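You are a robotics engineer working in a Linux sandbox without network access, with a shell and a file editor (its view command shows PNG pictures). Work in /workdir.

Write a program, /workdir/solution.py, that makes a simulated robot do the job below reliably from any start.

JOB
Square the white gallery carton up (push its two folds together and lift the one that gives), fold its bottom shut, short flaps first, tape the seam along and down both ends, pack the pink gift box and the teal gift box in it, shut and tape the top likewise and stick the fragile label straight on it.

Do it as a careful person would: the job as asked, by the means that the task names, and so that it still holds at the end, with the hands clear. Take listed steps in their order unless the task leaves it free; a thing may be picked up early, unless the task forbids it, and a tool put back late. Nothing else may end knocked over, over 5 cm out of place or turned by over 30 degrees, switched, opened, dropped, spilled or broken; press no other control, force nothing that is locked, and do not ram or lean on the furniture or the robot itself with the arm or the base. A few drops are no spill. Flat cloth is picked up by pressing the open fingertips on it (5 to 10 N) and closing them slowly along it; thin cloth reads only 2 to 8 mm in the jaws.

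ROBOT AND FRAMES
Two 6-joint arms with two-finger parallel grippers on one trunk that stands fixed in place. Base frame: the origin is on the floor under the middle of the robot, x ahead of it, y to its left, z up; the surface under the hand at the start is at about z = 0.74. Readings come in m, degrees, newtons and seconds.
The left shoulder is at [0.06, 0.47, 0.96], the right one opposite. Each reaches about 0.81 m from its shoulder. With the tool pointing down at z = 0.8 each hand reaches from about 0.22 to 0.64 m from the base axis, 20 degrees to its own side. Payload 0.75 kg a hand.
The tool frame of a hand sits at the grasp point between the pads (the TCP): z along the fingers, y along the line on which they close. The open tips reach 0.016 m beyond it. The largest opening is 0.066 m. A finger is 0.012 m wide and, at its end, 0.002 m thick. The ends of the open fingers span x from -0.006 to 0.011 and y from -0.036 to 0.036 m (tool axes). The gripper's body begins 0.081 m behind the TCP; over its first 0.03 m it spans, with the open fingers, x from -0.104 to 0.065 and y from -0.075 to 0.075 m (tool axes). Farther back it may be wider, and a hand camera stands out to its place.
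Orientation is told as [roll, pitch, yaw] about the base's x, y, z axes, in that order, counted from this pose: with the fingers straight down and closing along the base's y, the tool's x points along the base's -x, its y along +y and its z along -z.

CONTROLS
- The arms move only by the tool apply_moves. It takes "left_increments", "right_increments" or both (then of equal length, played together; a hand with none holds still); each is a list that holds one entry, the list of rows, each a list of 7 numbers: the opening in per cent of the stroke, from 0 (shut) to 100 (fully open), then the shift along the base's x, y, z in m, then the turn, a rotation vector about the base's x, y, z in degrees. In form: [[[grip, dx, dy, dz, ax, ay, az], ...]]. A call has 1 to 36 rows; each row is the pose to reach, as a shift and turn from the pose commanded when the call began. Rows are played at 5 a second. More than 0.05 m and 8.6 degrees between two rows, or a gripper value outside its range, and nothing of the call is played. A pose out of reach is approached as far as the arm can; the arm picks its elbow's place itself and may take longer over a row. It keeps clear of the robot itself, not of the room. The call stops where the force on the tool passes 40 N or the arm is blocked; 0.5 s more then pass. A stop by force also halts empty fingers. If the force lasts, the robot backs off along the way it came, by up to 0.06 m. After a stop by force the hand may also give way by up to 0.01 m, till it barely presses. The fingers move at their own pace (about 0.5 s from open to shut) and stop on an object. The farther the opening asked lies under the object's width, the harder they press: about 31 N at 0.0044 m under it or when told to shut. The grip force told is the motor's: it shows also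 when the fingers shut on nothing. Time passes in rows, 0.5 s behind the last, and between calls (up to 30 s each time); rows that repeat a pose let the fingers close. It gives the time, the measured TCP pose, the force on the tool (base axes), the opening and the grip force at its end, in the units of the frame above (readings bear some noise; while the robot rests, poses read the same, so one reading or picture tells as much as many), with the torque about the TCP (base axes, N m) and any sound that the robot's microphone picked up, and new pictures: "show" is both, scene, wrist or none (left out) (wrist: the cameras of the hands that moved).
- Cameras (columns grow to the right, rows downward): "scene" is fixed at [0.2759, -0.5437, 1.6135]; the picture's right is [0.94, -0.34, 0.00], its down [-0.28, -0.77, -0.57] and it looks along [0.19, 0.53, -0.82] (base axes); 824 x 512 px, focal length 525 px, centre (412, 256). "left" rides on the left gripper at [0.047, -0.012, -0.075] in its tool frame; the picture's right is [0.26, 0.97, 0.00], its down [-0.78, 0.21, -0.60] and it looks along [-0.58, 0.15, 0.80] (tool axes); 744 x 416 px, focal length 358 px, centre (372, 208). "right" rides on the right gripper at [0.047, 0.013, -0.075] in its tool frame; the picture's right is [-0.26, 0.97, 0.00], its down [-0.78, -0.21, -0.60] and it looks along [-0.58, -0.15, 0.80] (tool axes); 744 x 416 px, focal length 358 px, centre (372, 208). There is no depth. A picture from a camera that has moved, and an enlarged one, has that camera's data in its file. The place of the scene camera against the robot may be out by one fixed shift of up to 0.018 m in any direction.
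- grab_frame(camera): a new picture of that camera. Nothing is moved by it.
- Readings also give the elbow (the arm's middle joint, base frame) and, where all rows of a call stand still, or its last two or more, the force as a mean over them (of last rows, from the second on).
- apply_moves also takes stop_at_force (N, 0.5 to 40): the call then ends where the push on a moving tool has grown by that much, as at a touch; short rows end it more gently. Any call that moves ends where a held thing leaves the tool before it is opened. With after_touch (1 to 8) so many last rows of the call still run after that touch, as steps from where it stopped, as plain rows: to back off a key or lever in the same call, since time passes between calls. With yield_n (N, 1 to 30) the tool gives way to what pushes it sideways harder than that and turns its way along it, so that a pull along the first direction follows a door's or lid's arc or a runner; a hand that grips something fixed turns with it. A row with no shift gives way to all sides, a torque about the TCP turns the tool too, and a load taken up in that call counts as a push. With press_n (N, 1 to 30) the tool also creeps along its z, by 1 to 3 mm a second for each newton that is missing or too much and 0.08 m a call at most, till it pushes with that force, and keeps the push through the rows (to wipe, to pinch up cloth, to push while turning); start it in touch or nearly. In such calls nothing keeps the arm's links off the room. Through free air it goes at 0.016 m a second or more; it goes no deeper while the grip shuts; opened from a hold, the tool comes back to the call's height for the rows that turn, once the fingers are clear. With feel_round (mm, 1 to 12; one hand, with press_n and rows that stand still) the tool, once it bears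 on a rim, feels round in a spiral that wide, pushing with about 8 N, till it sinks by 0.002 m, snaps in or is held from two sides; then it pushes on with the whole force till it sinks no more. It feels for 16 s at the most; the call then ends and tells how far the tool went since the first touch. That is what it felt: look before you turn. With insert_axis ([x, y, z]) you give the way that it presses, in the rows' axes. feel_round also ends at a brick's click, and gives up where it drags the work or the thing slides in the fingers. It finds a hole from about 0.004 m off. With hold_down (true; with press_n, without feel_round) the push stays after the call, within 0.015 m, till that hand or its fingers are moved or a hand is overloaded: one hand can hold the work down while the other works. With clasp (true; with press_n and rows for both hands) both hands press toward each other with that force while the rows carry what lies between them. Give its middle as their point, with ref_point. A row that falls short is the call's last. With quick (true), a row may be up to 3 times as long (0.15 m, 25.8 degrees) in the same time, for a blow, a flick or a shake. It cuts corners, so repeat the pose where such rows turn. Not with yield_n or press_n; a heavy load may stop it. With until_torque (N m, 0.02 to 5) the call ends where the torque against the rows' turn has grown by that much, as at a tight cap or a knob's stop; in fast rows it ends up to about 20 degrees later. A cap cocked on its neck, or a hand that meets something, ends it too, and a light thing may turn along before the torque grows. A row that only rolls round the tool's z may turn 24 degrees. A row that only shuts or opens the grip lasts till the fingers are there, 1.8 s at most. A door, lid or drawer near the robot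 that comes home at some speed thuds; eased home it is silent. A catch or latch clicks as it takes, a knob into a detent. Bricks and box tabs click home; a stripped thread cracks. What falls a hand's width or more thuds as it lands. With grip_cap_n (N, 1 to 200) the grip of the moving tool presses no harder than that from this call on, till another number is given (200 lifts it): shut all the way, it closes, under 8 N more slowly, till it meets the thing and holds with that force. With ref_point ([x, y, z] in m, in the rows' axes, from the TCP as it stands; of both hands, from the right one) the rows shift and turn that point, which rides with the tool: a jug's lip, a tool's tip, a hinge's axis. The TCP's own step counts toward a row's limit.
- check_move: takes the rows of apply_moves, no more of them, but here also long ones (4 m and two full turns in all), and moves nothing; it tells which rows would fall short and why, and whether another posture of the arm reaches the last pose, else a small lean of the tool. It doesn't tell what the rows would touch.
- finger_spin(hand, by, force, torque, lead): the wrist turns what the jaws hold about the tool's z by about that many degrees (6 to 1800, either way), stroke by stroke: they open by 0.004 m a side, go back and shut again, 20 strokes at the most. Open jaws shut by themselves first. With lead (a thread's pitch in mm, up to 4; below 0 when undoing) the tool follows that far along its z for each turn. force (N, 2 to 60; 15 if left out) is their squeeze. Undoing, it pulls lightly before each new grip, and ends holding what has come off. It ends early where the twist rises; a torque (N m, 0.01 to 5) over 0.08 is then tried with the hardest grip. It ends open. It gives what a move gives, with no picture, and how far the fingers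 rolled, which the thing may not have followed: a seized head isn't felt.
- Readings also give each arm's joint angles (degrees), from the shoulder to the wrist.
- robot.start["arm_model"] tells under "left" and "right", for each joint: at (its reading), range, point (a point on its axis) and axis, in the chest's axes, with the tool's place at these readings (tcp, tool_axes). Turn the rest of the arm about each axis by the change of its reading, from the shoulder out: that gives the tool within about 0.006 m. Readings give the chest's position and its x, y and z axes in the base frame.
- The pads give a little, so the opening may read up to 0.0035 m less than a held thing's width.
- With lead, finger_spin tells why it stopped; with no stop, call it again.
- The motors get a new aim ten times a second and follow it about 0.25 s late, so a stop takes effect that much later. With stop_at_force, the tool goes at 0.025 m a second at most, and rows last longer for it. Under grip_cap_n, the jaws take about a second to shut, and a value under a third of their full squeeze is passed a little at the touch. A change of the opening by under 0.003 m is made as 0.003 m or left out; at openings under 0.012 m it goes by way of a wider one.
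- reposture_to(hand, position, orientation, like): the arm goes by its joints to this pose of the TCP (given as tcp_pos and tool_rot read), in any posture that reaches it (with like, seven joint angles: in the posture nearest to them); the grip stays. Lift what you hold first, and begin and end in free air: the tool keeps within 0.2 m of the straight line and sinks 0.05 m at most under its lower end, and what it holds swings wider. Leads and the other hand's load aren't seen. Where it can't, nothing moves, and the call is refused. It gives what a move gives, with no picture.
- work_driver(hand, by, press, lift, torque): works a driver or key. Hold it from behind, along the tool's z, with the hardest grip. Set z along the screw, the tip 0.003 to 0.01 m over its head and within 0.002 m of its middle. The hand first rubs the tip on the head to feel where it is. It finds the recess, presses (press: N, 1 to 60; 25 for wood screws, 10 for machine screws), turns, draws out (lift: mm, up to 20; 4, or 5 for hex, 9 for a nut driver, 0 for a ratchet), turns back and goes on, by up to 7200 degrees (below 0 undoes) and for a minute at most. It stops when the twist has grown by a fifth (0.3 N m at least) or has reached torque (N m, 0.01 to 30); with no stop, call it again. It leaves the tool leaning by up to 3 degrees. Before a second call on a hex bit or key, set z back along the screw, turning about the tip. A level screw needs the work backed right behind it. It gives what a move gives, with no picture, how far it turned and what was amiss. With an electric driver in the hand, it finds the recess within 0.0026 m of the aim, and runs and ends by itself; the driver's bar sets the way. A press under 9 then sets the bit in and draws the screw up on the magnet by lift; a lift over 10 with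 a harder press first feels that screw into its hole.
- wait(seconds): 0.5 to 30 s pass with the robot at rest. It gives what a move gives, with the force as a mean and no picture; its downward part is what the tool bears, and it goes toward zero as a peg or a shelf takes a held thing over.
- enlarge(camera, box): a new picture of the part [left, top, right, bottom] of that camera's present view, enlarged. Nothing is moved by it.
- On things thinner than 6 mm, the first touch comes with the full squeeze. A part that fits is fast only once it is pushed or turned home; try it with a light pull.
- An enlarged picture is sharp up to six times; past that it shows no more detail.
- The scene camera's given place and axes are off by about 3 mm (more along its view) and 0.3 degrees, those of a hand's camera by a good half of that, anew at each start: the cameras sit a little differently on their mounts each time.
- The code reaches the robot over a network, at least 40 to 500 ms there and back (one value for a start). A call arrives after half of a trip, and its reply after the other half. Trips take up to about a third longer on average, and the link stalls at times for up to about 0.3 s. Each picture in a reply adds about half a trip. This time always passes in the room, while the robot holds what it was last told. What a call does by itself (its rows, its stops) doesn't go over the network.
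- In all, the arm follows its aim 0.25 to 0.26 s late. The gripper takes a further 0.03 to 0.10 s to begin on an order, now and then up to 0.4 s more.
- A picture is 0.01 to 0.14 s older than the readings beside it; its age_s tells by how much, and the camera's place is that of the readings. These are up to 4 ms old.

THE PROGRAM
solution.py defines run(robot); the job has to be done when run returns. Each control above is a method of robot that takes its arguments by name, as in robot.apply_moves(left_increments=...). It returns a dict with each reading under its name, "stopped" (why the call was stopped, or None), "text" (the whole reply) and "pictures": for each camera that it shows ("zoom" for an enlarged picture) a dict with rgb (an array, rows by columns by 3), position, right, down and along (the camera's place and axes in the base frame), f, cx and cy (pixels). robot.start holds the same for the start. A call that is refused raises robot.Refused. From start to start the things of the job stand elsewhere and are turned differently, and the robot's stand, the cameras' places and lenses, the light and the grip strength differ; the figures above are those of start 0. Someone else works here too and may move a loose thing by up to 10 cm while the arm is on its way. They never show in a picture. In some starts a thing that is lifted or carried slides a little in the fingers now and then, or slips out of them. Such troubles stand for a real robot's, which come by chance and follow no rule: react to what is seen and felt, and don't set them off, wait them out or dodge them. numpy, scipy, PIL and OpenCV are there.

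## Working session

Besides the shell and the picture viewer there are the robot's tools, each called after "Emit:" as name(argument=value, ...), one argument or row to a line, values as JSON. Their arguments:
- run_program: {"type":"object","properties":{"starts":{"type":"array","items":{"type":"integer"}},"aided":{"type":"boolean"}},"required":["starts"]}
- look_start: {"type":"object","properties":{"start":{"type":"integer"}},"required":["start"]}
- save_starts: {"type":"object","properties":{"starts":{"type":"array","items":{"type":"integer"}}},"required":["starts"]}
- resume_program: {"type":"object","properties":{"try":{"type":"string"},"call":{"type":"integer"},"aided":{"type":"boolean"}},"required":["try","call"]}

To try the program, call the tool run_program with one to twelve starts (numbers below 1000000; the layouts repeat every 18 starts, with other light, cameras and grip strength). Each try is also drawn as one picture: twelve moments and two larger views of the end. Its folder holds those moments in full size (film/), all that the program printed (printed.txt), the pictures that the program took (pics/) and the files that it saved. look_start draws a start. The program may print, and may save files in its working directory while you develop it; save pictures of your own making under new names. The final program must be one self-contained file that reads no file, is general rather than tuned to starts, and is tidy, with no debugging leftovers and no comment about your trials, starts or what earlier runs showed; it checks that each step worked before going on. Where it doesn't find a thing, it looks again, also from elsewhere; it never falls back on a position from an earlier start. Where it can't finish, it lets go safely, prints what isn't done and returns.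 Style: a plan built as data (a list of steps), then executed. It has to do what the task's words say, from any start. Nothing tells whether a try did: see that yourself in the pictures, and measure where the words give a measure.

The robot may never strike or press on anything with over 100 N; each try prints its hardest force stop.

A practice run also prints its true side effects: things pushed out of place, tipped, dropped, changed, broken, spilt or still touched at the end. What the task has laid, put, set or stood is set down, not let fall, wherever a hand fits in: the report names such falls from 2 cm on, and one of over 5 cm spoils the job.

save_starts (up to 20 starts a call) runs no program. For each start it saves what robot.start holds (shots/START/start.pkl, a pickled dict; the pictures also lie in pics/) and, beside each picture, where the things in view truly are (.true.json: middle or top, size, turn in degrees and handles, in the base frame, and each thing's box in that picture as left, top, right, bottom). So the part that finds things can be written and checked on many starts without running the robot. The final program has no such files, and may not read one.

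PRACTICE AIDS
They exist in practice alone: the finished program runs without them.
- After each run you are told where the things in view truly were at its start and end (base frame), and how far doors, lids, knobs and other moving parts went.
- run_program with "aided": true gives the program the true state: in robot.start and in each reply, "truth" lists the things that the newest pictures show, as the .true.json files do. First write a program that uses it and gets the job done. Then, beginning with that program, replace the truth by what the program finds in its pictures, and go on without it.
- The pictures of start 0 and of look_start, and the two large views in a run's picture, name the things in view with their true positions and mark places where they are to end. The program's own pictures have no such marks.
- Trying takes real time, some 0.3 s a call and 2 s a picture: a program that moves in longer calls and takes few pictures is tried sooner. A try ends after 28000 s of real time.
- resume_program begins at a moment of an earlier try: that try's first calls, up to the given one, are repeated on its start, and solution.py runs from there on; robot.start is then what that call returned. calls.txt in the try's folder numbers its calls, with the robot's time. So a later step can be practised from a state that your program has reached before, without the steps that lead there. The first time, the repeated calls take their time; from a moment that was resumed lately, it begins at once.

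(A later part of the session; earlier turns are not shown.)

```bash
cd /workdir; cat src/d_rig.py src/e_space.py src/f_mover.py
```

```text
# ------------------------------------------------------------------ motion

class Drive:
    """How far each joint's order has to lead it against sag and friction; learnt on the way."""

    def __init__(self):
        self.up, self.down = JOINT_FRICTION.copy(), -JOINT_FRICTION
        self.way = np.zeros(6)         # the way each joint last went, from -1 to 1
        self.learnt_at = np.full(6, 999.0)

    def order(self, q, way):
        return q - joint_sag(q) + (1 + way) / 2 * self.up + (1 - way) / 2 * self.down

    def learn(self, q, miss):
        miss = 0.6 * np.clip(miss, -1.5, 1.5) * (np.abs(self.way) > 0.8)
        elsewhere = np.abs(q - self.learnt_at).max() > 8
        self.up += miss * ((self.way > 0) | elsewhere)
        self.down += miss * ((self.way < 0) | elsewhere)
        middle, half = (self.up + self.down) / 2, (self.up - self.down) / 2
        half = np.clip(half, 0.4 * JOINT_FRICTION, 1.8 * JOINT_FRICTION)
        self.up, self.down, self.learnt_at = middle + half, middle - half, q


class Rig:
    """Moves the hands to true poses."""

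    def __init__(self, robot):
        self.robot, self.reading = robot, dict(robot.start)
        self.arms = {h: Arm(h) for h in HANDS}
        self.drives = {h: Drive() for h in HANDS}
        self.goal = {h: self.q(h) for h in HANDS}         # joint readings aimed at
        self.command = {h: None for h in HANDS}           # what the robot was last told
        self.opening = {h: STROKE for h in HANDS}
        self.loads = {h: None for h in HANDS}             # boxes that ride on a tool, in its axes
        self.scene_errors = np.zeros(6)

    def call(self, name, **arguments):
        try:
            reply = getattr(self.robot, name)(**arguments)
        except self.robot.Refused as refusal:
            raise Trouble(f'{name} was refused: {refusal}')
        self.reading.update(reply)
        return reply

    def read_pose(self, h):
        R = Rotation.from_euler('xyz', self.reading[h + '_tool_rot'], degrees=True).as_matrix()
        return Frame(self.reading[h + '_tcp_pos'], R @ DOWN)

    def q(self, h):
        """The joint readings, refined by the tool pose, which is told more finely."""
        coarse = np.delete(np.array(self.reading[h + '_joint angles'], float), 2)
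        pose = self.read_pose(h)
        fine = self.arms[h].solve_nominal(pose.p, pose.R)
        return next((q for q in (fine, flipped(fine)) if np.abs(q - coarse).max() < 0.5), coarse)

    def pose(self, h):
        return self.arms[h].pose(self.q(h))

    def aim(self, h):
        return self.arms[h].pose(self.goal[h])

    def force(self, h):
        return np.array(self.reading[h + '_ft_force'], float)

    def pressing(self, h, frame, force, point=TIP):
        """The pose to aim at so that the hand, stopped at frame, pushes with this force."""
        arm = self.arms[h]
        q = min(arm.solve([frame])[:, 0], key=lambda q: np.abs(wrap(q - self.goal[h])).sum())
        if not np.isfinite(q).all():
            raise Trouble(f'the {h} hand cannot reach {frame.p.round(3)}')
        return arm.pose(q + arm.give(q, point) @ force)

    def effort(self, h, point=TIP):
        """The force with which this point of the hand pushes, from how far the joints lag."""
        q = self.q(h)
        weight = 1 / (JOINT_FRICTION + 0.2)
        return np.linalg.lstsq(self.arms[h].give(q, point) * weight[:, None], (self.goal[h] - q) * weight)[0]

    def width(self, h):
        return self.reading[h + '_gripper_width']

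    def view(self, camera, picture=None):
        picture = picture or self.call('grab_frame', camera=camera)['pictures'][camera]
        view = View(picture) if camera == 'scene' else View(picture, self.arms[camera], self.q(camera))
        view.frame = view.camera(self.scene_errors if camera == 'scene' else self.arms[camera].errors)
        return view

    def repose(self, h, q):
        """Goes to joint angles by an absolute order, after which the command is known exactly."""
        pose = self.arms[h].nominal(q)
        rpy = Rotation.from_matrix(pose.R @ DOWN).as_euler('xyz', degrees=True)
        self.call('reposture_to', hand=h, position=pose.p.tolist(), orientation=rpy.tolist(),
                  like=np.insert(q, 2, 0).tolist())
        self.command[h], self.goal[h], self.drives[h].way = pose, self.q(h), np.zeros(6)

    def orders(self, tracks):
        """Rows of {hand: (ordered pose, opening, joint angles, way)}, each short enough to be played."""
        last = {h: (self.command[h], self.opening[h], self.goal[h], self.drives[h].way) for h in tracks}
        rows = []
        for i in range(len(next(iter(tracks.values()))[0])):
            row = {}
            for h, (joints, openings) in tracks.items():
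                step, way = joints[i] - last[h][2], last[h][3]
                way = way + (np.sign(step) - way) * (1 - np.exp(-(step / 0.03) ** 2))
                row[h] = self.arms[h].nominal(self.drives[h].order(joints[i], way)), openings[i], joints[i], way
            n = 1 + int(max(max(np.linalg.norm(row[h][0].p - last[h][0].p) / 0.049,
                                angle_between(row[h][0].R, last[h][0].R) / 8.4) for h in row))
            rows += [{h: (last[h][0].toward(row[h][0], k / n), *row[h][1:]) for h in row} for k in range(1, n + 1)]
            last = row
        return rows

    def play(self, tracks, hold=0, **options):
        """Plays {hand: (rows of joint angles, openings)}, then stands for hold rows."""
        rows = self.orders(tracks)
        rows += rows[-1:] * hold
        while rows:
            part = rows[:-(-len(rows) // -(-len(rows) // 36))]
            increments = {h + '_increments': [[[float(np.clip(100 * row[h][1] / STROKE, 0, 100)),
                                                *(row[h][0].p - self.command[h].p).tolist(),
                                                *rotvec(row[h][0].R @ self.command[h].R.T).tolist()] for row in part]]
                          for h in tracks}
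            stopped = self.call('apply_moves', **increments, **options)['stopped']
            if not stopped:
                for h in tracks:
                    self.command[h], self.opening[h], self.goal[h], self.drives[h].way = part[-1][h]
                rows = rows[len(part):]
                continue
            found = re.search(r'row (\d+)', stopped)
            played = int(np.clip(int(found.group(1)), 1, len(part))) if found else 1
            for h in tracks:
                self.opening[h], self.goal[h], self.drives[h].way = part[played - 1][h][1], self.q(h), np.zeros(6)
                self.command[h] = self.arms[h].nominal(self.goal[h] - joint_sag(self.goal[h]))
            if 'left the tool' not in stopped:
                raise Trouble(f'the move was stopped: {stopped}')
            if any(self.loads[h] is not None for h in tracks):
                raise Slipped(stopped)
            rows = rows[played:]    # a flap that slips from between the fingers is no loss
            if rows:
                rows = self.orders({h: ([row[h][2] for row in rows], [row[h][1] for row in rows]) for h in tracks})

    def move(self, step=0.03, turn=5.5, hold=0, options=None, **paths):
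        """Moves one hand or both along straight pieces. A waypoint is a Frame,
        an opening, or both as a pair; the hands reach their n-th waypoints together."""
        paths = {h: w if isinstance(w, list) else [w] for h, w in paths.items()}
        now = {h: (self.aim(h), self.opening[h]) for h in paths}
        frames, openings = {h: [now[h][0]] for h in paths}, {h: [] for h in paths}
        for i in range(max(map(len, paths.values()))):
            then = {}
            for h, path in paths.items():
                w = path[min(i, len(path) - 1)]
                then[h] = w if isinstance(w, tuple) else (w, now[h][1]) if isinstance(w, Frame) else (now[h][0], w)
            n = max(1, *(int(np.ceil(max(np.linalg.norm(then[h][0].p - now[h][0].p) / step,
                                         angle_between(now[h][0].R, then[h][0].R) / turn) - 1e-6)) for h in paths))
            for h in paths:
                for t in np.arange(1, n + 1) / n:
                    frames[h].append(now[h][0].toward(then[h][0], t))
                    openings[h].append(now[h][1] + (then[h][1] - now[h][1]) * t)
            now = then
        tracks = {h: (self.arms[h].follow(frames[h], self.goal[h])[1:], openings[h]) for h in paths}
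        self.play(tracks, hold, **(options or {}))

    def sweep(self, h, corners, opening=None):
        """Follows straight pieces in joint space."""
        arm, rows, q = self.arms[h], [], self.goal[h]
        for corner in corners:
            line = q + (corner - q) * np.linspace(0, 1, 41)[:, None]
            _, _, p, R = arm.chain(line)
            cost = np.max([np.linalg.norm(np.diff(p, axis=0), axis=1) / 0.034,
                           np.linalg.norm(rotvec(R[1:] @ R[:-1].transpose(0, 2, 1)), axis=1) / 6.0,
                           np.abs(np.diff(line, axis=0)).max(1) / 8.0], axis=0) + 1e-9
            total = np.r_[0, np.cumsum(cost)]
            n = int(np.ceil(total[-1]))
            rows += [q + (corner - q) * np.interp(total[-1] * (k + 1) / n, total, np.linspace(0, 1, 41))
                     for k in range(n)]
            q = corner
        self.play({h: (rows, [self.opening[h] if opening is None else opening] * len(rows))})

    def settle(self, *hands, within=0.001, tries=3):
        """Removes what is left of the tracking error, in free air."""
        for _ in range(tries):
            tracks = {}
            for h in hands:
                q, goal = self.q(h), self.goal[h]
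                if np.abs(self.aim(h)(TIP) - self.pose(h)(TIP)).max() > within:
                    self.drives[h].learn(q, goal - q)
                    tracks[h] = [goal], [self.opening[h]]
                    self.goal[h] = np.where(np.abs(goal - q) > JOINT_PLAY, q, goal)
            if not tracks:
                return
            self.play(tracks)

# -------------------------------------------------------------- free space


class Boxes:
    """Oriented boxes: middles, axes and half sizes, with any leading dimensions."""

    def __init__(self, middle, axes, half):
        self.middle, self.axes, self.half = middle, axes, np.broadcast_to(half, middle.shape)

    @staticmethod
    def spanning(*spans):
        """Boxes along the axes, each given as (x0, x1, y0, y1, z0, z1)."""
        s = np.array(spans, float).reshape(-1, 3, 2)
        return Boxes(s.mean(2), np.tile(np.eye(3), (len(s), 1, 1)), np.abs(s[..., 1] - s[..., 0]) / 2)

    @staticmethod
    def join(parts):
        return Boxes(np.concatenate([b.middle for b in parts], -2), np.concatenate([b.axes for b in parts], -3),
                     np.concatenate([b.half for b in parts], -2))

    def carried(self, p, R):
        """The boxes, moved by one pose or by many."""
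        return Boxes(p[..., None, :] + self.middle @ np.swapaxes(R, -1, -2), R[..., None, :, :] @ self.axes, self.half)

    def at(self, frame):
        return self.carried(frame.p, frame.R)

    def grown(self, margin):
        return Boxes(self.middle, self.axes, self.half + margin)

    def lowest(self):
        return (self.middle[:, 2] - (np.abs(self.axes[:, 2]) * self.half).sum(1)).min()

    def edges(self, spacing):
        """Points along all but the shortest edges, and the edges' directions."""
        points, ways = [], []
        for middle, axes, half in zip(self.middle, self.axes, self.half):
            for axis in np.nonzero(half > 0.004)[0]:
                n = int(np.ceil(2 * half[axis] / spacing - 0.01))
                signs = np.stack(np.meshgrid((2 * np.arange(n) + 1) / n - 1, (-1, 1), (-1, 1)), -1).reshape(-1, 3)
                points.append(middle + (np.roll(signs, axis, 1) * half) @ axes.T)
                ways.append(np.tile(axes[:, axis], (4 * n, 1)))
        return np.concatenate(points), np.concatenate(ways)

    def hide(self, eye, points, beyond=1.0):
        """Whether the line from the eye to each point, lengthened beyond times, meets a box."""
        start = np.einsum('kj,kji->ki', eye - self.middle, self.axes)[:, None]
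        way = (points - eye) @ self.axes + 1e-12
        a, b = (-self.half[:, None] - start) / way, (self.half[:, None] - start) / way
        near, far = np.minimum(a, b).max(-1), np.maximum(a, b).min(-1)
        return ((near < far) & (far > 0) & (near < beyond)).any(0)

    def gaps(self, other, most=0.05):
        """For each of many poses of these boxes, their least separation from the others, capped."""
        shape = self.middle.shape[:1] + other.middle.shape[-2:]
        middle, half = np.broadcast_to(other.middle, shape), np.broadcast_to(other.half, shape)
        axes = np.broadcast_to(other.axes, shape + (3,))
        offset = np.einsum('nakj,nkji->naki', self.middle[:, :, None] - middle[:, None], axes)
        rough = np.linalg.norm(np.maximum(np.abs(offset) - half[:, None], 0), axis=-1)
        n, a, k = np.nonzero(rough - np.linalg.norm(self.half, axis=-1)[..., None] < most)
        t, ha, hb = offset[n, a, k], self.half[n, a], half[n, k]
        edges = np.swapaxes(self.axes[n, a], -1, -2) @ axes[n, k]
        crossed = np.cross(edges[:, :, None], np.eye(3)).reshape(-1, 9, 3)
        length = np.linalg.norm(crossed, axis=-1, keepdims=True)
        normals = np.concatenate([edges, np.broadcast_to(np.eye(3), edges.shape),
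                                  np.where(length > 1e-3, crossed / np.maximum(length, 1e-3), X)], 1)
        apart = (np.abs(normals @ t[..., None]) - np.abs(normals) @ hb[..., None]
                 - np.abs(normals @ np.swapaxes(edges, -1, -2)) @ ha[..., None]).max((1, 2))
        gaps = np.full(shape[0], float(most))
        np.minimum.at(gaps, n, apart)
        return gaps


HAND_BODY = Boxes.spanning((-0.030, 0.032, -0.076, 0.076, -0.104, -0.079),    # rail
                           (-0.114, 0.014, -0.025, 0.025, -0.143, -0.101),    # motor and depth camera
                           (0.030, 0.068, -0.033, 0.033, -0.098, -0.076),     # small camera
                           (-0.035, 0.035, -0.035, 0.035, -0.235, -0.140))    # wrist
FINGER_SLICES = ((-0.004, 0.014, 0.008, 0.000, 0.017), (-0.009, 0.019, 0.015, -0.020, 0.000),
                 (-0.015, 0.026, 0.025, -0.045, -0.020), (-0.027, 0.032, 0.028, -0.079, -0.045))
TABLE_TOP = 0.74
TABLE = Boxes.spanning((0.17, 1.3, -1, 1, 0.6, TABLE_TOP))
TRUNK = Boxes.spanning((-0.3, 0.17, -0.62, 0.62, 0.5, 0.833))


def finger_boxes(opening, skip=0):
    """The fingers in tool axes, without their first skip slices."""
    return Boxes.spanning(*[(x0, x1, side * opening / 2, side * (opening / 2 + thick), z0, z1)
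                            for x0, x1, thick, z0, z1 in FINGER_SLICES[skip:] for side in (1, -1)])


def hand_boxes(opening, skip=0):
    return Boxes.join([HAND_BODY, finger_boxes(opening, skip)])


def link_boxes(a, b, radius):
    along = unit(b - a)
    across = unit(np.cross(Z + 0.01 * X, along))
    half = np.linalg.norm(b - a, axis=-1, keepdims=True) / 2 * X + radius * vec(0.7, 1, 1)
    axes = np.stack([along, across, np.cross(along, across)], -1)
    return Boxes(((a + b) / 2)[..., None, :], axes[..., None, :, :], half[..., None, :])


def arm_boxes(arm, q, tool):
    """The arm at these joint readings, with the boxes that ride on its tool."""
    elbow, wrist, p, R = arm.chain(q + arm.errors[:6])
    shift = arm.errors[6:9] / 1000
    return Boxes.join([tool.carried(p + shift, R), link_boxes(elbow + shift, wrist + shift, 0.038),
                       link_boxes(arm.shoulder + 0 * elbow, elbow, 0.04)])


def find_route(start, goal, gaps, margin=0.015):
    """Corners of a way in joint space along which gaps(q) stays over the margin,
    or over as much of it as the two ends have themselves."""
    ends = gaps(np.array([start, goal]))
    if ends[1] < -0.002:
        raise Trouble('there is no room for the hand')
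    weight = vec(1, 1, 0.7, 0.4, 0.5, 0.3)

    def free(a, b):
        q = a + (b - a) * np.linspace(0, 1, 2 + int(np.abs((b - a) * weight).max() / 1.0))[:, None]
        need = np.minimum(*(gap - 0.001 + 0.0008 * np.abs((q - end) * weight).max(1)
                            for gap, end in zip(ends, (start, goal))))
        return (gaps(q) >= np.minimum(need, margin)).all()

    if free(start, goal):
        return [goal]
    random = np.random.default_rng(0)
    trees = [[start], [-1]], [[goal], [-1]]
    low = np.maximum(np.minimum(start, goal) - vec(35, 45, 35, 50, 45, 60), JOINT_LOW)
    high = np.minimum(np.maximum(start, goal) + vec(35, 15, 35, 50, 45, 60), JOINT_HIGH)
    for i in range(4000):
        (nodes, parents), (others, _) = trees[i % 2], trees[1 - i % 2]
        sample = random.uniform(low, high)
        near = int(np.argmin(np.linalg.norm((np.array(nodes) - sample) * weight, axis=1)))
        reach = random.choice([4, 10, 25]) / np.linalg.norm((sample - nodes[near]) * weight)
        new = nodes[near] + (sample - nodes[near]) * min(1, reach)
        if not free(nodes[near], new):
            continue
        nodes.append(new)
        parents.append(near)
        meet = int(np.argmin(np.linalg.norm((np.array(others) - new) * weight, axis=1)))
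        if free(new, others[meet]):
            break
    else:
        raise Trouble('no free way was found for the arm')
    halves = []
    for (nodes, parents), k in zip(trees, (len(nodes) - 1, meet)[::1 - 2 * (i % 2)]):
        halves.append([])
        while k >= 0:
            halves[-1].append(nodes[k])
            k = parents[k]
    way = halves[0][::-1] + halves[1]
    for _ in range(60):
        if len(way) < 3:
            break
        a, b = np.sort(random.uniform(0, len(way) - 1, 2))
        qa, qb = (way[int(s)] + (way[int(s) + 1] - way[int(s)]) * (s % 1) for s in (a, b))
        if int(a) < int(b) and free(qa, qb):
            way = way[:int(a) + 1] + [qa, qb] + way[int(b) + 1:]
    corners, k = [], 0
    while k < len(way) - 1:
        k = next(j for j in range(len(way) - 1, k, -1) if j == k + 1 or free(way[k], way[j]))
        corners.append(way[k])
    return corners


class Mover(Rig):
    """Finds postures and ways for the hands among the things on the table."""

    def __init__(self, robot):
        super().__init__(robot)
        self.things = {}    # what stands on the table, by name

    def tool(self, h, opening=None, skip=0):
        hand = hand_boxes(self.opening[h] if opening is None else opening, skip)
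        return hand if self.loads[h] is None else Boxes.join([hand, self.loads[h]])

    def surroundings(self, h, ignore=()):
        parts = [TRUNK] + [thing.boxes() for name, thing in self.things.items() if name not in ignore]
        if 'table' not in ignore:
            parts.append(TABLE)
        if other(h) not in ignore:
            parts.append(arm_boxes(self.arms[other(h)], self.goal[other(h)], self.tool(other(h))))
        return Boxes.join(parts)

    @contextlib.contextmanager
    def keeping_clear(self, parts):
        """Plans made meanwhile also avoid these boxes."""
        self.things['reserved'] = Thing(Frame(Z * 0), Boxes.join(parts))
        try:
            yield
        finally:
            del self.things['reserved']

    def rate(self, h, frames, tool, around):
        """The better wrist posture for a path, as (score, joints); a score under 0 rules it out."""
        best = -np.inf, None
        for q in self.arms[h].solve(frames):
            if not leeway(q).min() > 1:
                continue
            swing = np.abs(np.diff(q[:, 3], prepend=q[0, 3]))[np.abs(q[:, 4]) < 20].max(initial=0)
            ease = min(leeway(q).min() / 12, (np.abs(q[[0, -1], 4]).min() - 8) / 15, (q[:, 2].min() - 22) / 22,
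                       (45 - swing) / 30)
            if ease < 0:
                continue
            score = min(1, ease, arm_boxes(self.arms[h], q, tool).gaps(around, 0.02).min() / 0.015)
            score *= 1 - np.abs(q[0] - self.goal[h]).sum() / 4000
            if score > best[0]:
                best = score, q
        return best

    def choose(self, h, path, options, opening=None, ignore=(), skip=2, free_start=True):
        """Ranks the options as (score, option, joints). Each path(*option) has to begin in free air;
        later on, the ignored things and the fingers' first skip slices don't count."""
        tool, around = self.tool(h, opening, skip), self.surroundings(h, ignore)
        whole, everything = self.tool(h, opening), self.surroundings(h) if free_start else around
        rated = []
        for i, option in enumerate(options):
            score, q = self.rate(h, path(*option), tool, around)
            if score > 0 and arm_boxes(self.arms[h], q[:1], whole).gaps(everything, 0.01)[0] > 0.001:
                rated.append((score * (1 - 0.15 * i / len(options)), option, q))
        if not rated:
            raise NoPosture(f'the {h} hand has no posture for {path.__name__.replace("_", " ")}')
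        return sorted(rated, key=lambda r: -r[0])

    def travel(self, h, q, opening=None):
        """Goes to these joint readings round whatever is in the way."""
        tool, around = self.tool(h, max(self.opening[h], opening or 0)), self.surroundings(h)
        if np.abs(q - self.goal[h]).max() > 0.01:
            route = find_route(self.goal[h], q, lambda rows: arm_boxes(self.arms[h], rows, tool).gaps(around, 0.02))
            self.sweep(h, route, opening)

    def approach(self, h, path, options, opening=None, ignore=(), skip=2):
        """Goes to the beginning of the best path, and gives its option."""
        _, option, q = self.choose(h, path, options, opening, ignore, skip)[0]
        self.travel(h, q[0], opening)
        return option

    def room(self, name, frames, thing=None):
        """The least gap between the thing at these frames and the other things."""
        others = [TRUNK] + [one.boxes() for other_name, one in self.things.items() if other_name != name]
        shape = (thing or self.things[name]).own_shape()
        return shape.carried(np.array([f.p for f in frames]), np.array([f.R for f in frames])).gaps(Boxes.join(others)).min()
```

```bash
cd /workdir; cat src/g_things.py src/h_sight.py src/i_eyes.py
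```

```text
# ------------------------------------------------------------------ things

LENGTH, WIDTH, HEIGHT = 0.2, 0.14, 0.1       # the carton, between its creases
FLAP, CARD, INSET = 0.07, 0.0035, 0.003
SHORT, LONG, SIDES = (0, 180), (90, 270), (0, 90, 180, 270)
CREASE = {0: 0.047, 90: 0.051, 180: 0.047, 270: 0.051}    # from the middle of each wall
GIFTS = 'pink gift box', 'teal gift box'
GIFT = vec(0.125, 0.056, 0.034)
GIFT_SHAPE = Boxes.spanning((-GIFT[0] / 2, GIFT[0] / 2, -GIFT[1] / 2, GIFT[1] / 2, 0, GIFT[2]))
GIFT_LID = Boxes.spanning((-GIFT[0] / 2, GIFT[0] / 2, -GIFT[1] / 2, GIFT[1] / 2, 0.014, GIFT[2]))
# The label: x toward its red band. Its feeder has the same frame.
LABEL_END = 0.057
LABEL_SHAPE = Boxes.spanning((-LABEL_END, LABEL_END, -0.038, 0.038, -0.0005, 0))
LABEL_WHITE = Boxes.spanning((-LABEL_END, 0.030, -0.038, 0.038, -0.0005, 0))
LABEL_BAND = Boxes.spanning((0.030, LABEL_END, -0.038, 0.038, -0.0005, 0))
FEEDER_TOP = 0.075
FEEDER_SHAPE = Boxes.join([Boxes.spanning((-0.022, 0.085, -0.058, 0.058, -FEEDER_TOP, -0.002)), LABEL_WHITE])
BOARD_SHAPE = Boxes.spanning(*[(0.03 * k, 0.3, -1, 1, 0.09 * k, 0.09 * k + 0.09) for k in range(3)])
CLUTTER_SHAPE = Boxes.spanning((0.2, 1, -1, 1, 0, 0.11))    # where things may stand that are not yet found
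# The tape gun, lying on its side: x toward the nose, z along the rollers.
GUN_ROLL, ROLL_RADIUS, HUB_RADIUS, TAPE_HALF = vec(0.036, 0.0105, 0), 0.054, 0.037, 0.024
GUN_ROLLER, ROLLER_RADIUS = vec(0.143, -0.051, 0), 0.012
GUN_HANDLE = Boxes.spanning((-0.15, -0.023, -0.0275, -0.007, -0.016, 0.013))
GUN_SHAPE = Boxes.join([GUN_HANDLE, Boxes.spanning(
    (-0.016, 0.092, -0.03, 0.047, -0.029, 0.029), (0, 0.076, -0.046, 0.063, -0.029, 0.029),
    (0.09, 0.134, -0.055, 0, -0.029, 0.026), (0.131, 0.155, -0.0635, -0.0395, -0.029, 0.026))])


class Thing:
    """A rigid thing: its frame, its shape in that frame, its colour, and the part that has this colour."""
    spread = 0.01, 0.01, 4    # how far a fit may take the parameters of varied()

    def __init__(self, frame, shape, colour=None, coloured=None):
        self.frame, self.shape, self.colour, self.coloured = frame, shape, colour, coloured

    def boxes(self):
        return self.shape.at(self.frame)

    def body(self):
        return self.boxes() if self.coloured is None else self.coloured.at(self.frame)

    def edges(self):
        return self.body().edges(0.005)

    def at(self, frame):
        thing = copy.copy(self)
        thing.frame = frame
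        return thing

    def moved(self, x, y, turn):
        return self.at(self.frame.turned(rz(turn), self.frame.p) + vec(x, y, 0))

    def varied(self, parameters):
        return self.moved(*parameters)

    def on_table(self):
        return self.at(self.frame + Z * (TABLE_TOP - self.boxes().lowest()))

    def own_shape(self):
        return self.boxes().at(self.frame.inverse())


class Gun(Thing):
    """The tape gun; it is known by its red handle and its amber roll."""

    def __init__(self, frame):
        turns = rz(np.arange(0, 180, 15))
        roll = Boxes(np.tile(GUN_ROLL, (len(turns), 1)), turns, vec(ROLL_RADIUS, 0.1316 * ROLL_RADIUS, TAPE_HALF))
        super().__init__(frame, GUN_SHAPE, 'glowing', Boxes.join([GUN_HANDLE, roll]))

    def edges(self):
        turns = rz(np.arange(0, 360, 7.5))
        rings = [(GUN_ROLL + radius * turns[..., 0] + Z * z, turns[..., 1]) for radius, z in
                 ((ROLL_RADIUS, TAPE_HALF), (ROLL_RADIUS, -TAPE_HALF), (HUB_RADIUS, TAPE_HALF))]
        points, ways = map(np.concatenate, zip(GUN_HANDLE.edges(0.008), *rings))
        return self.frame(points), ways @ self.frame.R.T


class Carton(Thing):
    """The carton. Its frame lies in its middle, x along the seams, z toward the flaps in work.
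    A wall is named by the heading of its outer face, a flap by its wall and its end (1 upper, -1 lower).
    Skew is how far the short walls are turned from square; flap angles count inward from straight."""

    def __init__(self, frame, skew, flaps, front):
        super().__init__(frame, None, 'white')
        self.skew, self.flaps, self.front = skew, flaps, front

    @property
    def spread(self):
        """A flap stays straight until it is bent; the carton can rock only where it stands on its flaps."""
        upright = self.frame.R[2, 2] > 0.7
        flaps = [10 if end == 1 and upright or 4 < self.flaps[side, end] < 80 else 0.3 for end in (1, -1) for side in SIDES]
        rock = 0.8 if abs(self.frame.R[2, 2]) > 0.7 else 0.05
        return 0.01, 0.01, 4, rock, rock, 5, *flaps

    def bent(self, flaps, skew=None):
        return Carton(self.frame, self.skew if skew is None else skew, {**self.flaps, **flaps}, self.front)

    def varied(self, p):
        flaps = zip([(side, end) for end in (1, -1) for side in SIDES], p[6:])
        carton = self.bent({flap: self.flaps[flap] + change for flap, change in flaps}, self.skew + p[5])
        rocked = spin(vec(p[3], p[4], 0) + rotvec(self.level().R @ self.frame.R.T))
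        return carton.at(self.frame.turned(rocked, self.frame.p)).moved(*p[:3]).on_table()

    def level(self):
        """The nearest frame in which it rests flat on an end or a wall."""
        ups = [self.frame.R[:, 2], -self.frame.R[:, 2]] + [self.wall(side).R[:, 0] for side in SIDES]
        up = max(ups, key=lambda v: v[2])
        return Frame(self.frame.p, Rotation.align_vectors(Z, up)[0].as_matrix() @ self.frame.R)

    def base(self):
        """The middle of the front wall's inner face: x away from the upper flaps, z into the carton."""
        return self.wall(self.front) @ Frame(-X * CARD / 2, -np.column_stack([Z, Y, X]))

    def sheared(self, skew):
        """The carton with another skew, its front wall left where it is."""
        carton = self.bent({}, skew)
        return carton.at(carton.frame + (self.base().p - carton.base().p))

    def from_other_end(self):
        """The same carton, with z toward its other flaps."""
        return Carton(Frame(self.frame.p, self.frame.R @ rx(180)), -self.skew,
                      {(-side % 360, -end): angle for (side, end), angle in self.flaps.items()}, -self.front % 360)

    def facing(self, way):
        """The same carton, with x the way along its seams that is nearer to this one."""
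        if self.frame.R[:, 0] @ way >= 0:
            return self
        return Carton(Frame(self.frame.p, self.frame.R @ rz(180)), self.skew,
                      {((side + 180) % 360, end): angle for (side, end), angle in self.flaps.items()},
                      (self.front + 180) % 360)

    def wall(self, side):
        """A wall's frame: x out of its face, z toward the upper flaps."""
        if side in SHORT:
            R, middle = rz(side + self.skew), rz(side) @ X * LENGTH / 2
        else:
            R, middle = rz(side), rz(side + self.skew) @ X * WIDTH / 2
        return self.frame @ Frame(middle + R @ X * CARD / 2, R)

    def flap(self, side, end=1, angle=None):
        """A flap's frame: x out of its face, z from its crease to its edge."""
        angle = self.flaps[side, end] if angle is None else angle
        return self.wall(side) @ Frame(Z * end * CREASE[side], rx(90 - 90 * end) @ ry(-angle))

    def boxes(self):
        parts = []
        for side in SIDES:
            half = (WIDTH if side in SHORT else LENGTH) / 2
            wall = Boxes.spanning((-CARD / 2, CARD / 2, -half, half, -CREASE[side], CREASE[side]))
            flap = Boxes.spanning((-CARD / 2, CARD / 2, INSET - half, half - INSET, 0, FLAP))
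            parts += [wall.at(self.wall(side))] + [flap.at(self.flap(side, end)) for end in (1, -1)]
        return Boxes.join(parts)

    def edges(self):
        return self.boxes().edges(0.01)


def flat_carton():
    """The carton as it comes: on its front wall, with its bottom flaps toward the robot."""
    flaps = {(side, end): 0.0 for side in SIDES for end in (1, -1)}
    return Carton(Frame(vec(0, 0, 0), np.column_stack([Y, -Z, -X])), -88.0, flaps, 90).on_table()


# ------------------------------------------------- fitting shapes to pictures

STEPS = 24    # samples on either side of an edge
SURE = 0.7    # the share of a thing's border that has to be borne out


class Outline:
    """The edges of a thing that one view shows: pixels, normals, and on which side the thing lies."""

    def __init__(self, view, thing):
        points, ways = thing.edges()
        body, eye = thing.body(), view.frame.p
        index = np.nonzero(view.shows(points))[0]
        index = index[~body.grown(-0.0003).hide(eye, points[index])]
        along = view.project(points[index] + 0.001 * ways[index]) - view.project(points[index])
        scale = view.f / view.frame.local(points[index])[:, 2]
        clear = np.linalg.norm(along, axis=1) > 0.00025 * scale
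        self.view, self.index, self.scale = view, index[clear], scale[clear]
        self.points, self.along = points[self.index], unit(along[clear])
        self.pixels, self.normals = view.project(self.points), self.along[:, ::-1] * vec(1, -1)
        aside = self.normals * (0.0007 * self.scale)[:, None]
        behind, ahead = (body.hide(eye, eye + view.rays(self.pixels + s * aside), 9) for s in (-1, 1))
        self.side = behind * 1.0 - ahead

    def offsets(self, points, frame=None):
        """How far across its edge each point of another pose of the thing appears, in metres."""
        return ((self.view.project(points[self.index], frame) - self.pixels) * self.normals).sum(1) / self.scale

    def profiles(self, colour, reach):
        """Across each edge: how much the picture looks like an edge there, and like the thing's border."""
        across = np.linspace(-reach, reach, 2 * STEPS + 1) * self.scale[:, None]
        lines = self.pixels[:, None] + across[..., None] * self.normals[:, None]
        gap = np.maximum(0.8, 1.5 * reach / STEPS * self.scale)[:, None, None] * self.normals[:, None]
        run = (0.0012 * self.scale)[:, None, None] * self.along[:, None]
        change = sum(self.view.tint(lines + gap + k * run) - self.view.tint(lines - gap + k * run) for k in (-1, 0, 1))
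        strength = np.linalg.norm(change * vec(1, 1.5, 1.5), axis=-1) / 3
        like = sum(self.view.likeness(colour, lines - k * gap) - self.view.likeness(colour, lines + k * gap)
                   for k in (0.5, 1.5, 3)) / 3
        seen = self.view.within(lines)
        return seen * strength / (strength + 0.15), seen * like * self.side[:, None]

    def judge(self, colour):
        """Marks the points at which the picture has an edge, and those at which it has the thing's border."""
        edge, border = (profile[:, STEPS - 2:STEPS + 3].max(1) for profile in self.profiles(colour, 0.014))
        self.sharp, self.borne = edge > 0.4, border > 0.25


def climb(profiles, slopes, start, reach):
    """The change of parameters, in spreads, that lays the edges best on their profiles."""
    random, n = np.random.default_rng(0), len(start)
    slopes = (slopes * STEPS / reach).astype(np.float32)
    rows = np.arange(len(profiles), dtype=np.float32)
    profiles = profiles.astype(np.float32)

    def score(changes):
        columns = STEPS + changes.astype(np.float32) @ slopes.T
        values = cv2.remap(profiles, columns, np.broadcast_to(rows, columns.shape).copy(), cv2.INTER_LINEAR,
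                           borderValue=0.1)
        return values.sum(1) - ((start + changes) ** 2).sum(1)

    moving = np.maximum((np.abs(slopes) > 0.2 * np.abs(slopes).max(0)).mean(0), 0.02) ** -0.5
    metric = (slopes * moving).T @ (slopes * moving) / len(slopes) / (0.35 * STEPS) ** 2 + np.eye(n)
    spread = np.linalg.inv(metric)
    best, cover = np.zeros(n), spread
    for _ in range(12):
        changes = random.multivariate_normal(best, cover, 300)
        elite = changes[np.argsort(-score(changes))[:30]]
        cover = 0.3 * cover + 0.7 * (elite - best).T @ (elite - best) / len(elite) * 0.7
        best = elite.mean(0)
    for size in (2.0, 0.3):
        for k in range(n):
            changes = best + np.outer(np.linspace(-size, size, 41), np.eye(n)[k]) / np.sqrt(metric[k, k])
            best = changes[np.argmax(score(changes))]
    return best


class Fit:
    """build(parameters), fitted to views. Borne is the share of the thing's border that the pictures
    bear out; slack is how loosely they fix each parameter, in spreads."""

    def __init__(self, build, spread, views, reaches=(0.024, 0.009, 0.004)):
        spread = np.asarray(spread, float)
        p, self.borne, self.merit, self.slack = np.zeros(len(spread)), 0.0, 0.0, np.ones(len(spread))
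        for reach in reaches + (None,):
            self.thing = build(p * spread)
            self.outlines = [o for o in (Outline(view, self.thing) for view in views) if len(o.index)]
            border = sum(np.abs(o.side).sum() for o in self.outlines)
            if border < 8:
                return
            nudged = [build((p + 0.01 * e) * spread).edges()[0] for e in np.eye(len(p))]
            slopes = np.concatenate([np.column_stack([o.offsets(points) / 0.01 for points in nudged])
                                     for o in self.outlines])
            if reach:
                profiles = np.concatenate([sum(o.profiles(self.thing.colour, reach)) for o in self.outlines])
                p = p + climb(profiles, slopes, p, reach)
        for o in self.outlines:
            o.judge(self.thing.colour)
        self.borne = sum(o.borne.sum() for o in self.outlines) / border
        firm = slopes[np.concatenate([o.sharp | o.borne for o in self.outlines])] / 0.004
        self.slack = np.sqrt(np.diag(np.linalg.inv(firm.T @ firm + np.eye(len(p)))))
        self.merit = self.sure() + self.borne + len(firm) / (len(slopes) + 20)

    def sure(self):
        return self.borne > SURE and self.slack[:3].max() < 0.4


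def border_contrast(thing, views, shifts):
    """For each shift of the thing, how well its colour ends at its border, from -1 to 1."""
    score, count = np.zeros(len(shifts)), np.zeros(len(shifts))
    (points, ways), body = thing.edges(), thing.body()
    some = np.linspace(0, len(points) - 1, min(len(points), 240)).astype(int)
    points, ways = points[some], ways[some]
    tiles = np.round(shifts / 0.12) @ vec(1, 100, 0)
    for view in views:
        for tile in np.unique(tiles):
            here = tiles == tile
            eye = view.frame.p - shifts[here].mean(0)
            aside = unit(np.cross(ways, points - eye))
            behind, ahead = (body.hide(eye, points + s * 0.0007 * aside, 9) for s in (-1, 1))
            border = behind != ahead
            outward = aside[border] * np.where(behind[border], 0.007, -0.007)[:, None]
            inner, outer = (view.project(points[border] + s * outward + shifts[here, None]) for s in (-1, 1))
            seen = view.open_at(inner) & view.open_at(outer)
            contrast = view.likeness(thing.colour, inner) - view.likeness(thing.colour, outer)
            score[here] += (seen * contrast).mean(1)
            count[here] += seen.mean(1)
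    return score / (np.maximum(count, 0.6) + 0.2)


def locate(guesses, views, shifts, most=5):
    """The likeliest shifted guesses, no two of them alike."""
    found = []
    for thing in guesses:
        middles = thing.body().middle
        pixels = [view.project(middles[::len(middles) // 3 + 1] + shifts[:, None]) for view in views]
        likely = shifts[np.max([view.open_at(p) * view.likeness(thing.colour, p)
                                for view, p in zip(views, pixels)], axis=(0, 2)) > 0.5]
        if len(likely):
            scores = border_contrast(thing, views, likely)
            found.append((scores.max(), thing.at(thing.frame + likely[np.argmax(scores)])))
    best = []
    for _, thing in sorted(found, key=lambda f: -f[0]):
        if not any(np.abs(thing.edges()[0] - better.edges()[0]).max() < 0.025 for better in best):
            best.append(thing)
        if len(best) == most:
            break
    return best


def best_fit(things, views):
    return max((Fit(thing.varied, thing.spread, views) for thing in things), key=lambda fit: fit.merit, default=None)


def grid(xs, ys, step):
    x, y = np.meshgrid(np.arange(xs[0], xs[1] + 1e-6, step), np.arange(ys[0], ys[1] + 1e-6, step))
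    return np.column_stack([x.ravel(), y.ravel(), np.zeros(x.size)])


# ----------------------------------------------------------------- looking

RESTS = [vec(waist, lean, elbow, 0, 180 - lean - elbow, 0) for lean, elbow in ((-15, 125), (-25, 105))
         for waist in range(-50, 71, 20)]
ERROR_SPREAD = np.r_[[1, 1, 1, 3, 3, 4], [4] * 3, [2] * 3, [0.2] * 3]
SCENE_SPREAD = np.r_[[10] * 3, [0.4] * 3]
TABLE_GRID = grid((0.26, 0.72), (-0.74, 0.44), 0.008)
NEARBY = grid((-0.12, 0.12), (-0.12, 0.12), 0.008)


def looking(h, point, yaw, pitch, roll, distance):
    """The tool frame from which the hand's camera sees the point clear of the fingers."""
    gaze = unit(vec(-0.66, 0.1 if h == 'left' else -0.1, 0.75))
    return placed(point, aimed(yaw, pitch, roll), CAMERA_PLACE[h] + distance * gaze)


class Eyes(Mover):
    """Takes pictures, and keeps the things' places and the robot's own errors up to date."""

    def __init__(self, robot):
        super().__init__(robot)
        self.held = {}     # hand: what it holds
        self.casts = {}    # each camera's colour cast
        self.overview = None    # a whole picture of the scene camera

    def own_boxes(self, h, q=None):
        return arm_boxes(self.arms[h], self.q(h) if q is None else q, self.tool(h))

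    def picture(self, camera, name=None, points=None):
        """A view for finding the named thing; the scene camera's is enlarged round the points."""
        picture = None
        if camera == 'scene' and points is not None:
            pixels, size = self.overview.project(points), np.array(self.overview.rgb.shape[1::-1])
            middle, half = (pixels.min(0) + pixels.max(0)) / 2, np.ptp(pixels, axis=0) / 2 + 0.05 * self.overview.f
            half = np.minimum(max(half / size) * size, size / 2)
            middle = np.clip(middle, half, size - half)
            box = np.r_[middle - half, middle + half].astype(int).tolist()
            picture = self.call('enlarge', camera='scene', box=box)['pictures']['zoom']
        view = self.view(camera, picture)
        view.arms = Boxes.join([finger_boxes(self.width(h)).at(self.pose(h)) if h == camera else
                                arm_boxes(self.arms[h], self.q(h), hand_boxes(self.width(h))).grown(0.003)
                                for h in HANDS])
        view.blockers = Boxes.join([view.arms] + [thing.boxes() for other_name, thing in self.things.items()
                                                  if other_name not in (name, 'clutter')]
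                                   + [load.at(self.pose(h)) for h, load in self.loads.items()
                                      if load is not None and self.held[h].name != name])
        view.cast = self.casts.get(camera, np.zeros(3))
        return view

    def clear_view(self, points, hands=HANDS):
        """Takes out of the scene camera's way whichever of these arms hides the points."""
        points = points[::max(1, len(points) // 150)]
        for h in hands:
            def hidden(q):
                return self.own_boxes(h, q).grown(0.01).hide(self.overview.frame.p, points).mean()
            if hidden(self.goal[h]) > 0.06:
                self.rest(h, hidden)

    def rest(self, h, cost=lambda q: 0):
        rests = np.array(RESTS)
        free = rests[arm_boxes(self.arms[h], rests, self.tool(h)).gaps(self.surroundings(h), 0.04) > 0.03]
        if not len(free):
            raise Trouble(f'there is no place for the {h} arm to wait')
        self.travel(h, min(free, key=lambda q: cost(q) + abs(q[0] - min(self.goal[h][0], 10)) / 3000))

    def lookouts(self, h, point, distances, facing, within):
        """Joint angles from which the hand's camera sees the point from about this side, the handiest first."""
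        def a_look(*option):
            return [looking(h, point, *option)]

        options = [(yaw, pitch, roll, distance) for distance in distances for roll in (0, 60, -60, 120, -120, 180)
                   for pitch in (0, -20, 25, 50) for yaw in range(-90, 91, 30)]
        options = [o for o in options if unit(a_look(*o)[0](CAMERA_PLACE[h]) - point) @ facing >= cosd(within)]
        ranking = self.choose(h, a_look, options, skip=0)
        return [q[0] for score, _, q in ranking if score > 0.6 * ranking[0][0]]

    def look(self, h, name, point, distance, facing=Z, within=45):
        """Moves the hand to where its camera sees the point, and takes a picture."""
        self.travel(h, self.lookouts(h, point, [distance], facing, within)[0], STROKE if self.loads[h] is None else None)
        self.call('wait', seconds=0.5)
        return self.picture(h, name)

    def sight(self, view, carton, spread, reaches):
        """The outline of the flat carton in a view whose camera may be out by this much, or None."""
        middle = carton.frame.p + grid((-0.08, 0.08), (-0.12, 0.12), 0.01)
        middle = middle[view.shows(middle)]
        if len(middle) < 30:
            return None
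        view.cast = view.cast + np.median(view.tint(view.project(middle)[None])[0], 0) * vec(0, 1, 1)
        fit = Fit(lambda p: carton.at(carton.frame.turned(spin(p[:3]), view.frame.p) + p[3:]),
                  np.repeat(spread, 3), [view], reaches)
        return fit.outlines[0] if fit.borne > SURE else None

    def adjust(self, carton, outlines):
        """Finds the errors of arms and cameras, and the carton's place, that explain its outlines."""
        spread = np.r_[ERROR_SPREAD, ERROR_SPREAD, SCENE_SPREAD, 0.02, 0.02, 3]
        points = carton.frame.local(carton.edges()[0])

        def parts(x):
            x = x * spread
            return {'left': x[:15], 'right': x[15:30], None: x[30:36]}, carton.moved(*x[36:])

        def misses(x):
            errors, moved = parts(x)
            offsets = [o.offsets(moved.frame(points), o.view.camera(errors[o.view.arm and o.view.arm.name]))[o.sharp]
                       * np.sqrt(20 / o.sharp.sum()) / 0.0004 for o in outlines]
            return np.concatenate(offsets + [x])

        solution = least_squares(misses, np.zeros(len(spread)), loss='soft_l1', f_scale=3)
        errors, moved = parts(solution.x)
        for h in HANDS:
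            self.arms[h].errors = errors[h]
        self.scene_errors = errors[None]
        self.overview.frame = self.overview.camera(self.scene_errors)
        return moved

    def calibrate(self):
        """Looks at the flat carton from all sides with all cameras. Tells whether it lay still meanwhile."""
        carton, outlines = self.things['carton'], []

        def from_above():
            self.clear_view(carton.edges()[0])
            return self.sight(self.picture('scene', 'carton', carton.edges()[0]), carton, (0.4, 0.012), (0.03, 0.012, 0.005))

        first = from_above()
        for h in HANDS:
            postures = np.array(self.lookouts(h, carton.frame.p + Y * 0.05 * self.arms[h].side, (0.3, 0.23, 0.38), Z, 58))
            visited, good = [], []
            while len(good) < 6 and len(visited) < 12:
                apart = np.min([np.linalg.norm((postures - q) * vec(2, 1.5, 1.5, 1, 1.5, 0.8), axis=1)
                                for q in visited], axis=0) if visited else -np.arange(len(postures))
                visited.append(postures[np.argmax(apart)])
                self.travel(h, visited[-1], STROKE)
                self.call('wait', seconds=0.6)
                outline = self.sight(self.picture(h, 'carton'), carton, (4, 0.008), (0.07, 0.03, 0.012, 0.005, 0.003))
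                if outline is not None:
                    good.append(outline)
            if len(good) < 5:
                return False
            self.casts[h] = np.median([o.view.cast for o in good], 0)
            outlines += good
            self.rest(h)
        last = from_above()
        if first is None or last is None:
            return False
        common, i, j = np.intersect1d(first.index, last.index, return_indices=True)
        if np.median(np.linalg.norm(first.points[i] - last.points[j], axis=1)) > 0.004:
            return False
        self.casts['scene'] = last.view.cast
        self.things['carton'] = self.adjust(carton, outlines + [first, last])
        return True

    def find_flat_carton(self):
        table = grid((0.3, 0.7), (-0.45, 0.35), 0.02) + Z * TABLE_TOP
        self.clear_view(table)
        view = self.picture('scene', 'carton')
        table = table[view.shows(table)]
        wood = np.median(view.tint(view.project(table)[None])[0], 0)
        view.cast = self.casts['scene'] = view.cast + (wood - vec(0, 0.33, 0.04)) * vec(0, 1, 1)
        guesses = locate([flat_carton().moved(0, 0, turn) for turn in range(-30, 31, 6)], [view], TABLE_GRID, 2)
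        fit = max((Fit(lambda p: guess.moved(*p), Thing.spread, [view]) for guess in guesses),
                  key=lambda fit: fit.merit, default=None)
        if fit is None or fit.borne < 0.5:
            raise Trouble('the flat carton was not found')
        self.things['carton'] = carton = fit.thing
        behind = np.arange(carton.frame.p[0] + 0.15, 0.95, 0.005)
        strips = np.stack(np.broadcast_arrays(behind[:, None], carton.frame.p[1] + np.linspace(-0.2, 0.2, 41), TABLE_TOP), -1)
        white = view.likeness('white', view.project(strips)).mean(1) > 0.25
        self.things.setdefault('board', Thing(Frame(vec(behind[np.argmax(np.r_[white[:-1], True])], 0, TABLE_TOP)), BOARD_SHAPE))

    def match(self, thing, views):
        """The best fit of the thing at its known place or, failing that, anywhere near it."""
        fit = Fit(thing.varied, thing.spread, views)
        if fit.sure() and fit.borne > 0.88:
            return fit
        guesses = locate([thing.moved(0, 0, turn) for turn in range(-40, 41, 8)], views, NEARBY, 3)
        return max([fit, best_fit(guesses, views) or fit], key=lambda f: f.merit + 0.05 * (f is fit))

    def adopt(self, name, views):
        fit = self.match(self.things[name], views)
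        if fit.sure():
            self.things[name] = fit.thing
        return fit.sure()

    def glance(self, name, *hands):
        """Tells whether the thing is found with the scene camera and those of these hands, which stay put."""
        points, cameras = self.things[name].edges()[0], hands
        if self.overview.within(self.overview.project(points)).mean() > 0.5:
            self.clear_view(points, [h for h in HANDS if h not in hands])
            cameras = 'scene', *hands
        return bool(cameras) and self.adopt(name, [self.picture(camera, name, points) for camera in cameras])

    def see(self, name):
        """Finds a thing anew: with the arms out of the way, else from the nearer hand, else all over the table."""
        if not self.glance(name):
            middle = self.things[name].edges()[0].mean(0)
            h = HANDS[int(middle[1] < -0.1)]
            if h in self.held or not self.adopt(name, [self.look(h, name, middle, 0.33)]):
                self.search(name, self.things[name])
        return self.things[name]

    def search(self, name, thing):
        """Looks for a thing all over the table, with the scene camera and then with those of the hands."""
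        table = TABLE_GRID + Z * TABLE_TOP
        guesses = [thing.moved(0, 0, turn) for turn in range(-180, 180, 10)]
        guesses = [guess.at(guess.frame - guess.frame.p * vec(1, 1, 0)) for guess in guesses]
        for camera, y in (('scene', 0), ('right', -0.5), ('left', 0.2), ('right', -0.2), ('left', 0)):
            if camera == 'scene':
                self.clear_view(table)
                view = self.picture('scene', name, table)
            else:
                view = self.look(camera, name, vec(0.47, y, TABLE_TOP), 0.36)
                self.rest(camera)
            fit = best_fit(locate(guesses, [view], TABLE_GRID), [view])
            if fit and fit.sure():
                self.things[name] = fit.thing
                return
        raise Trouble(f'the {name} was not found')
```

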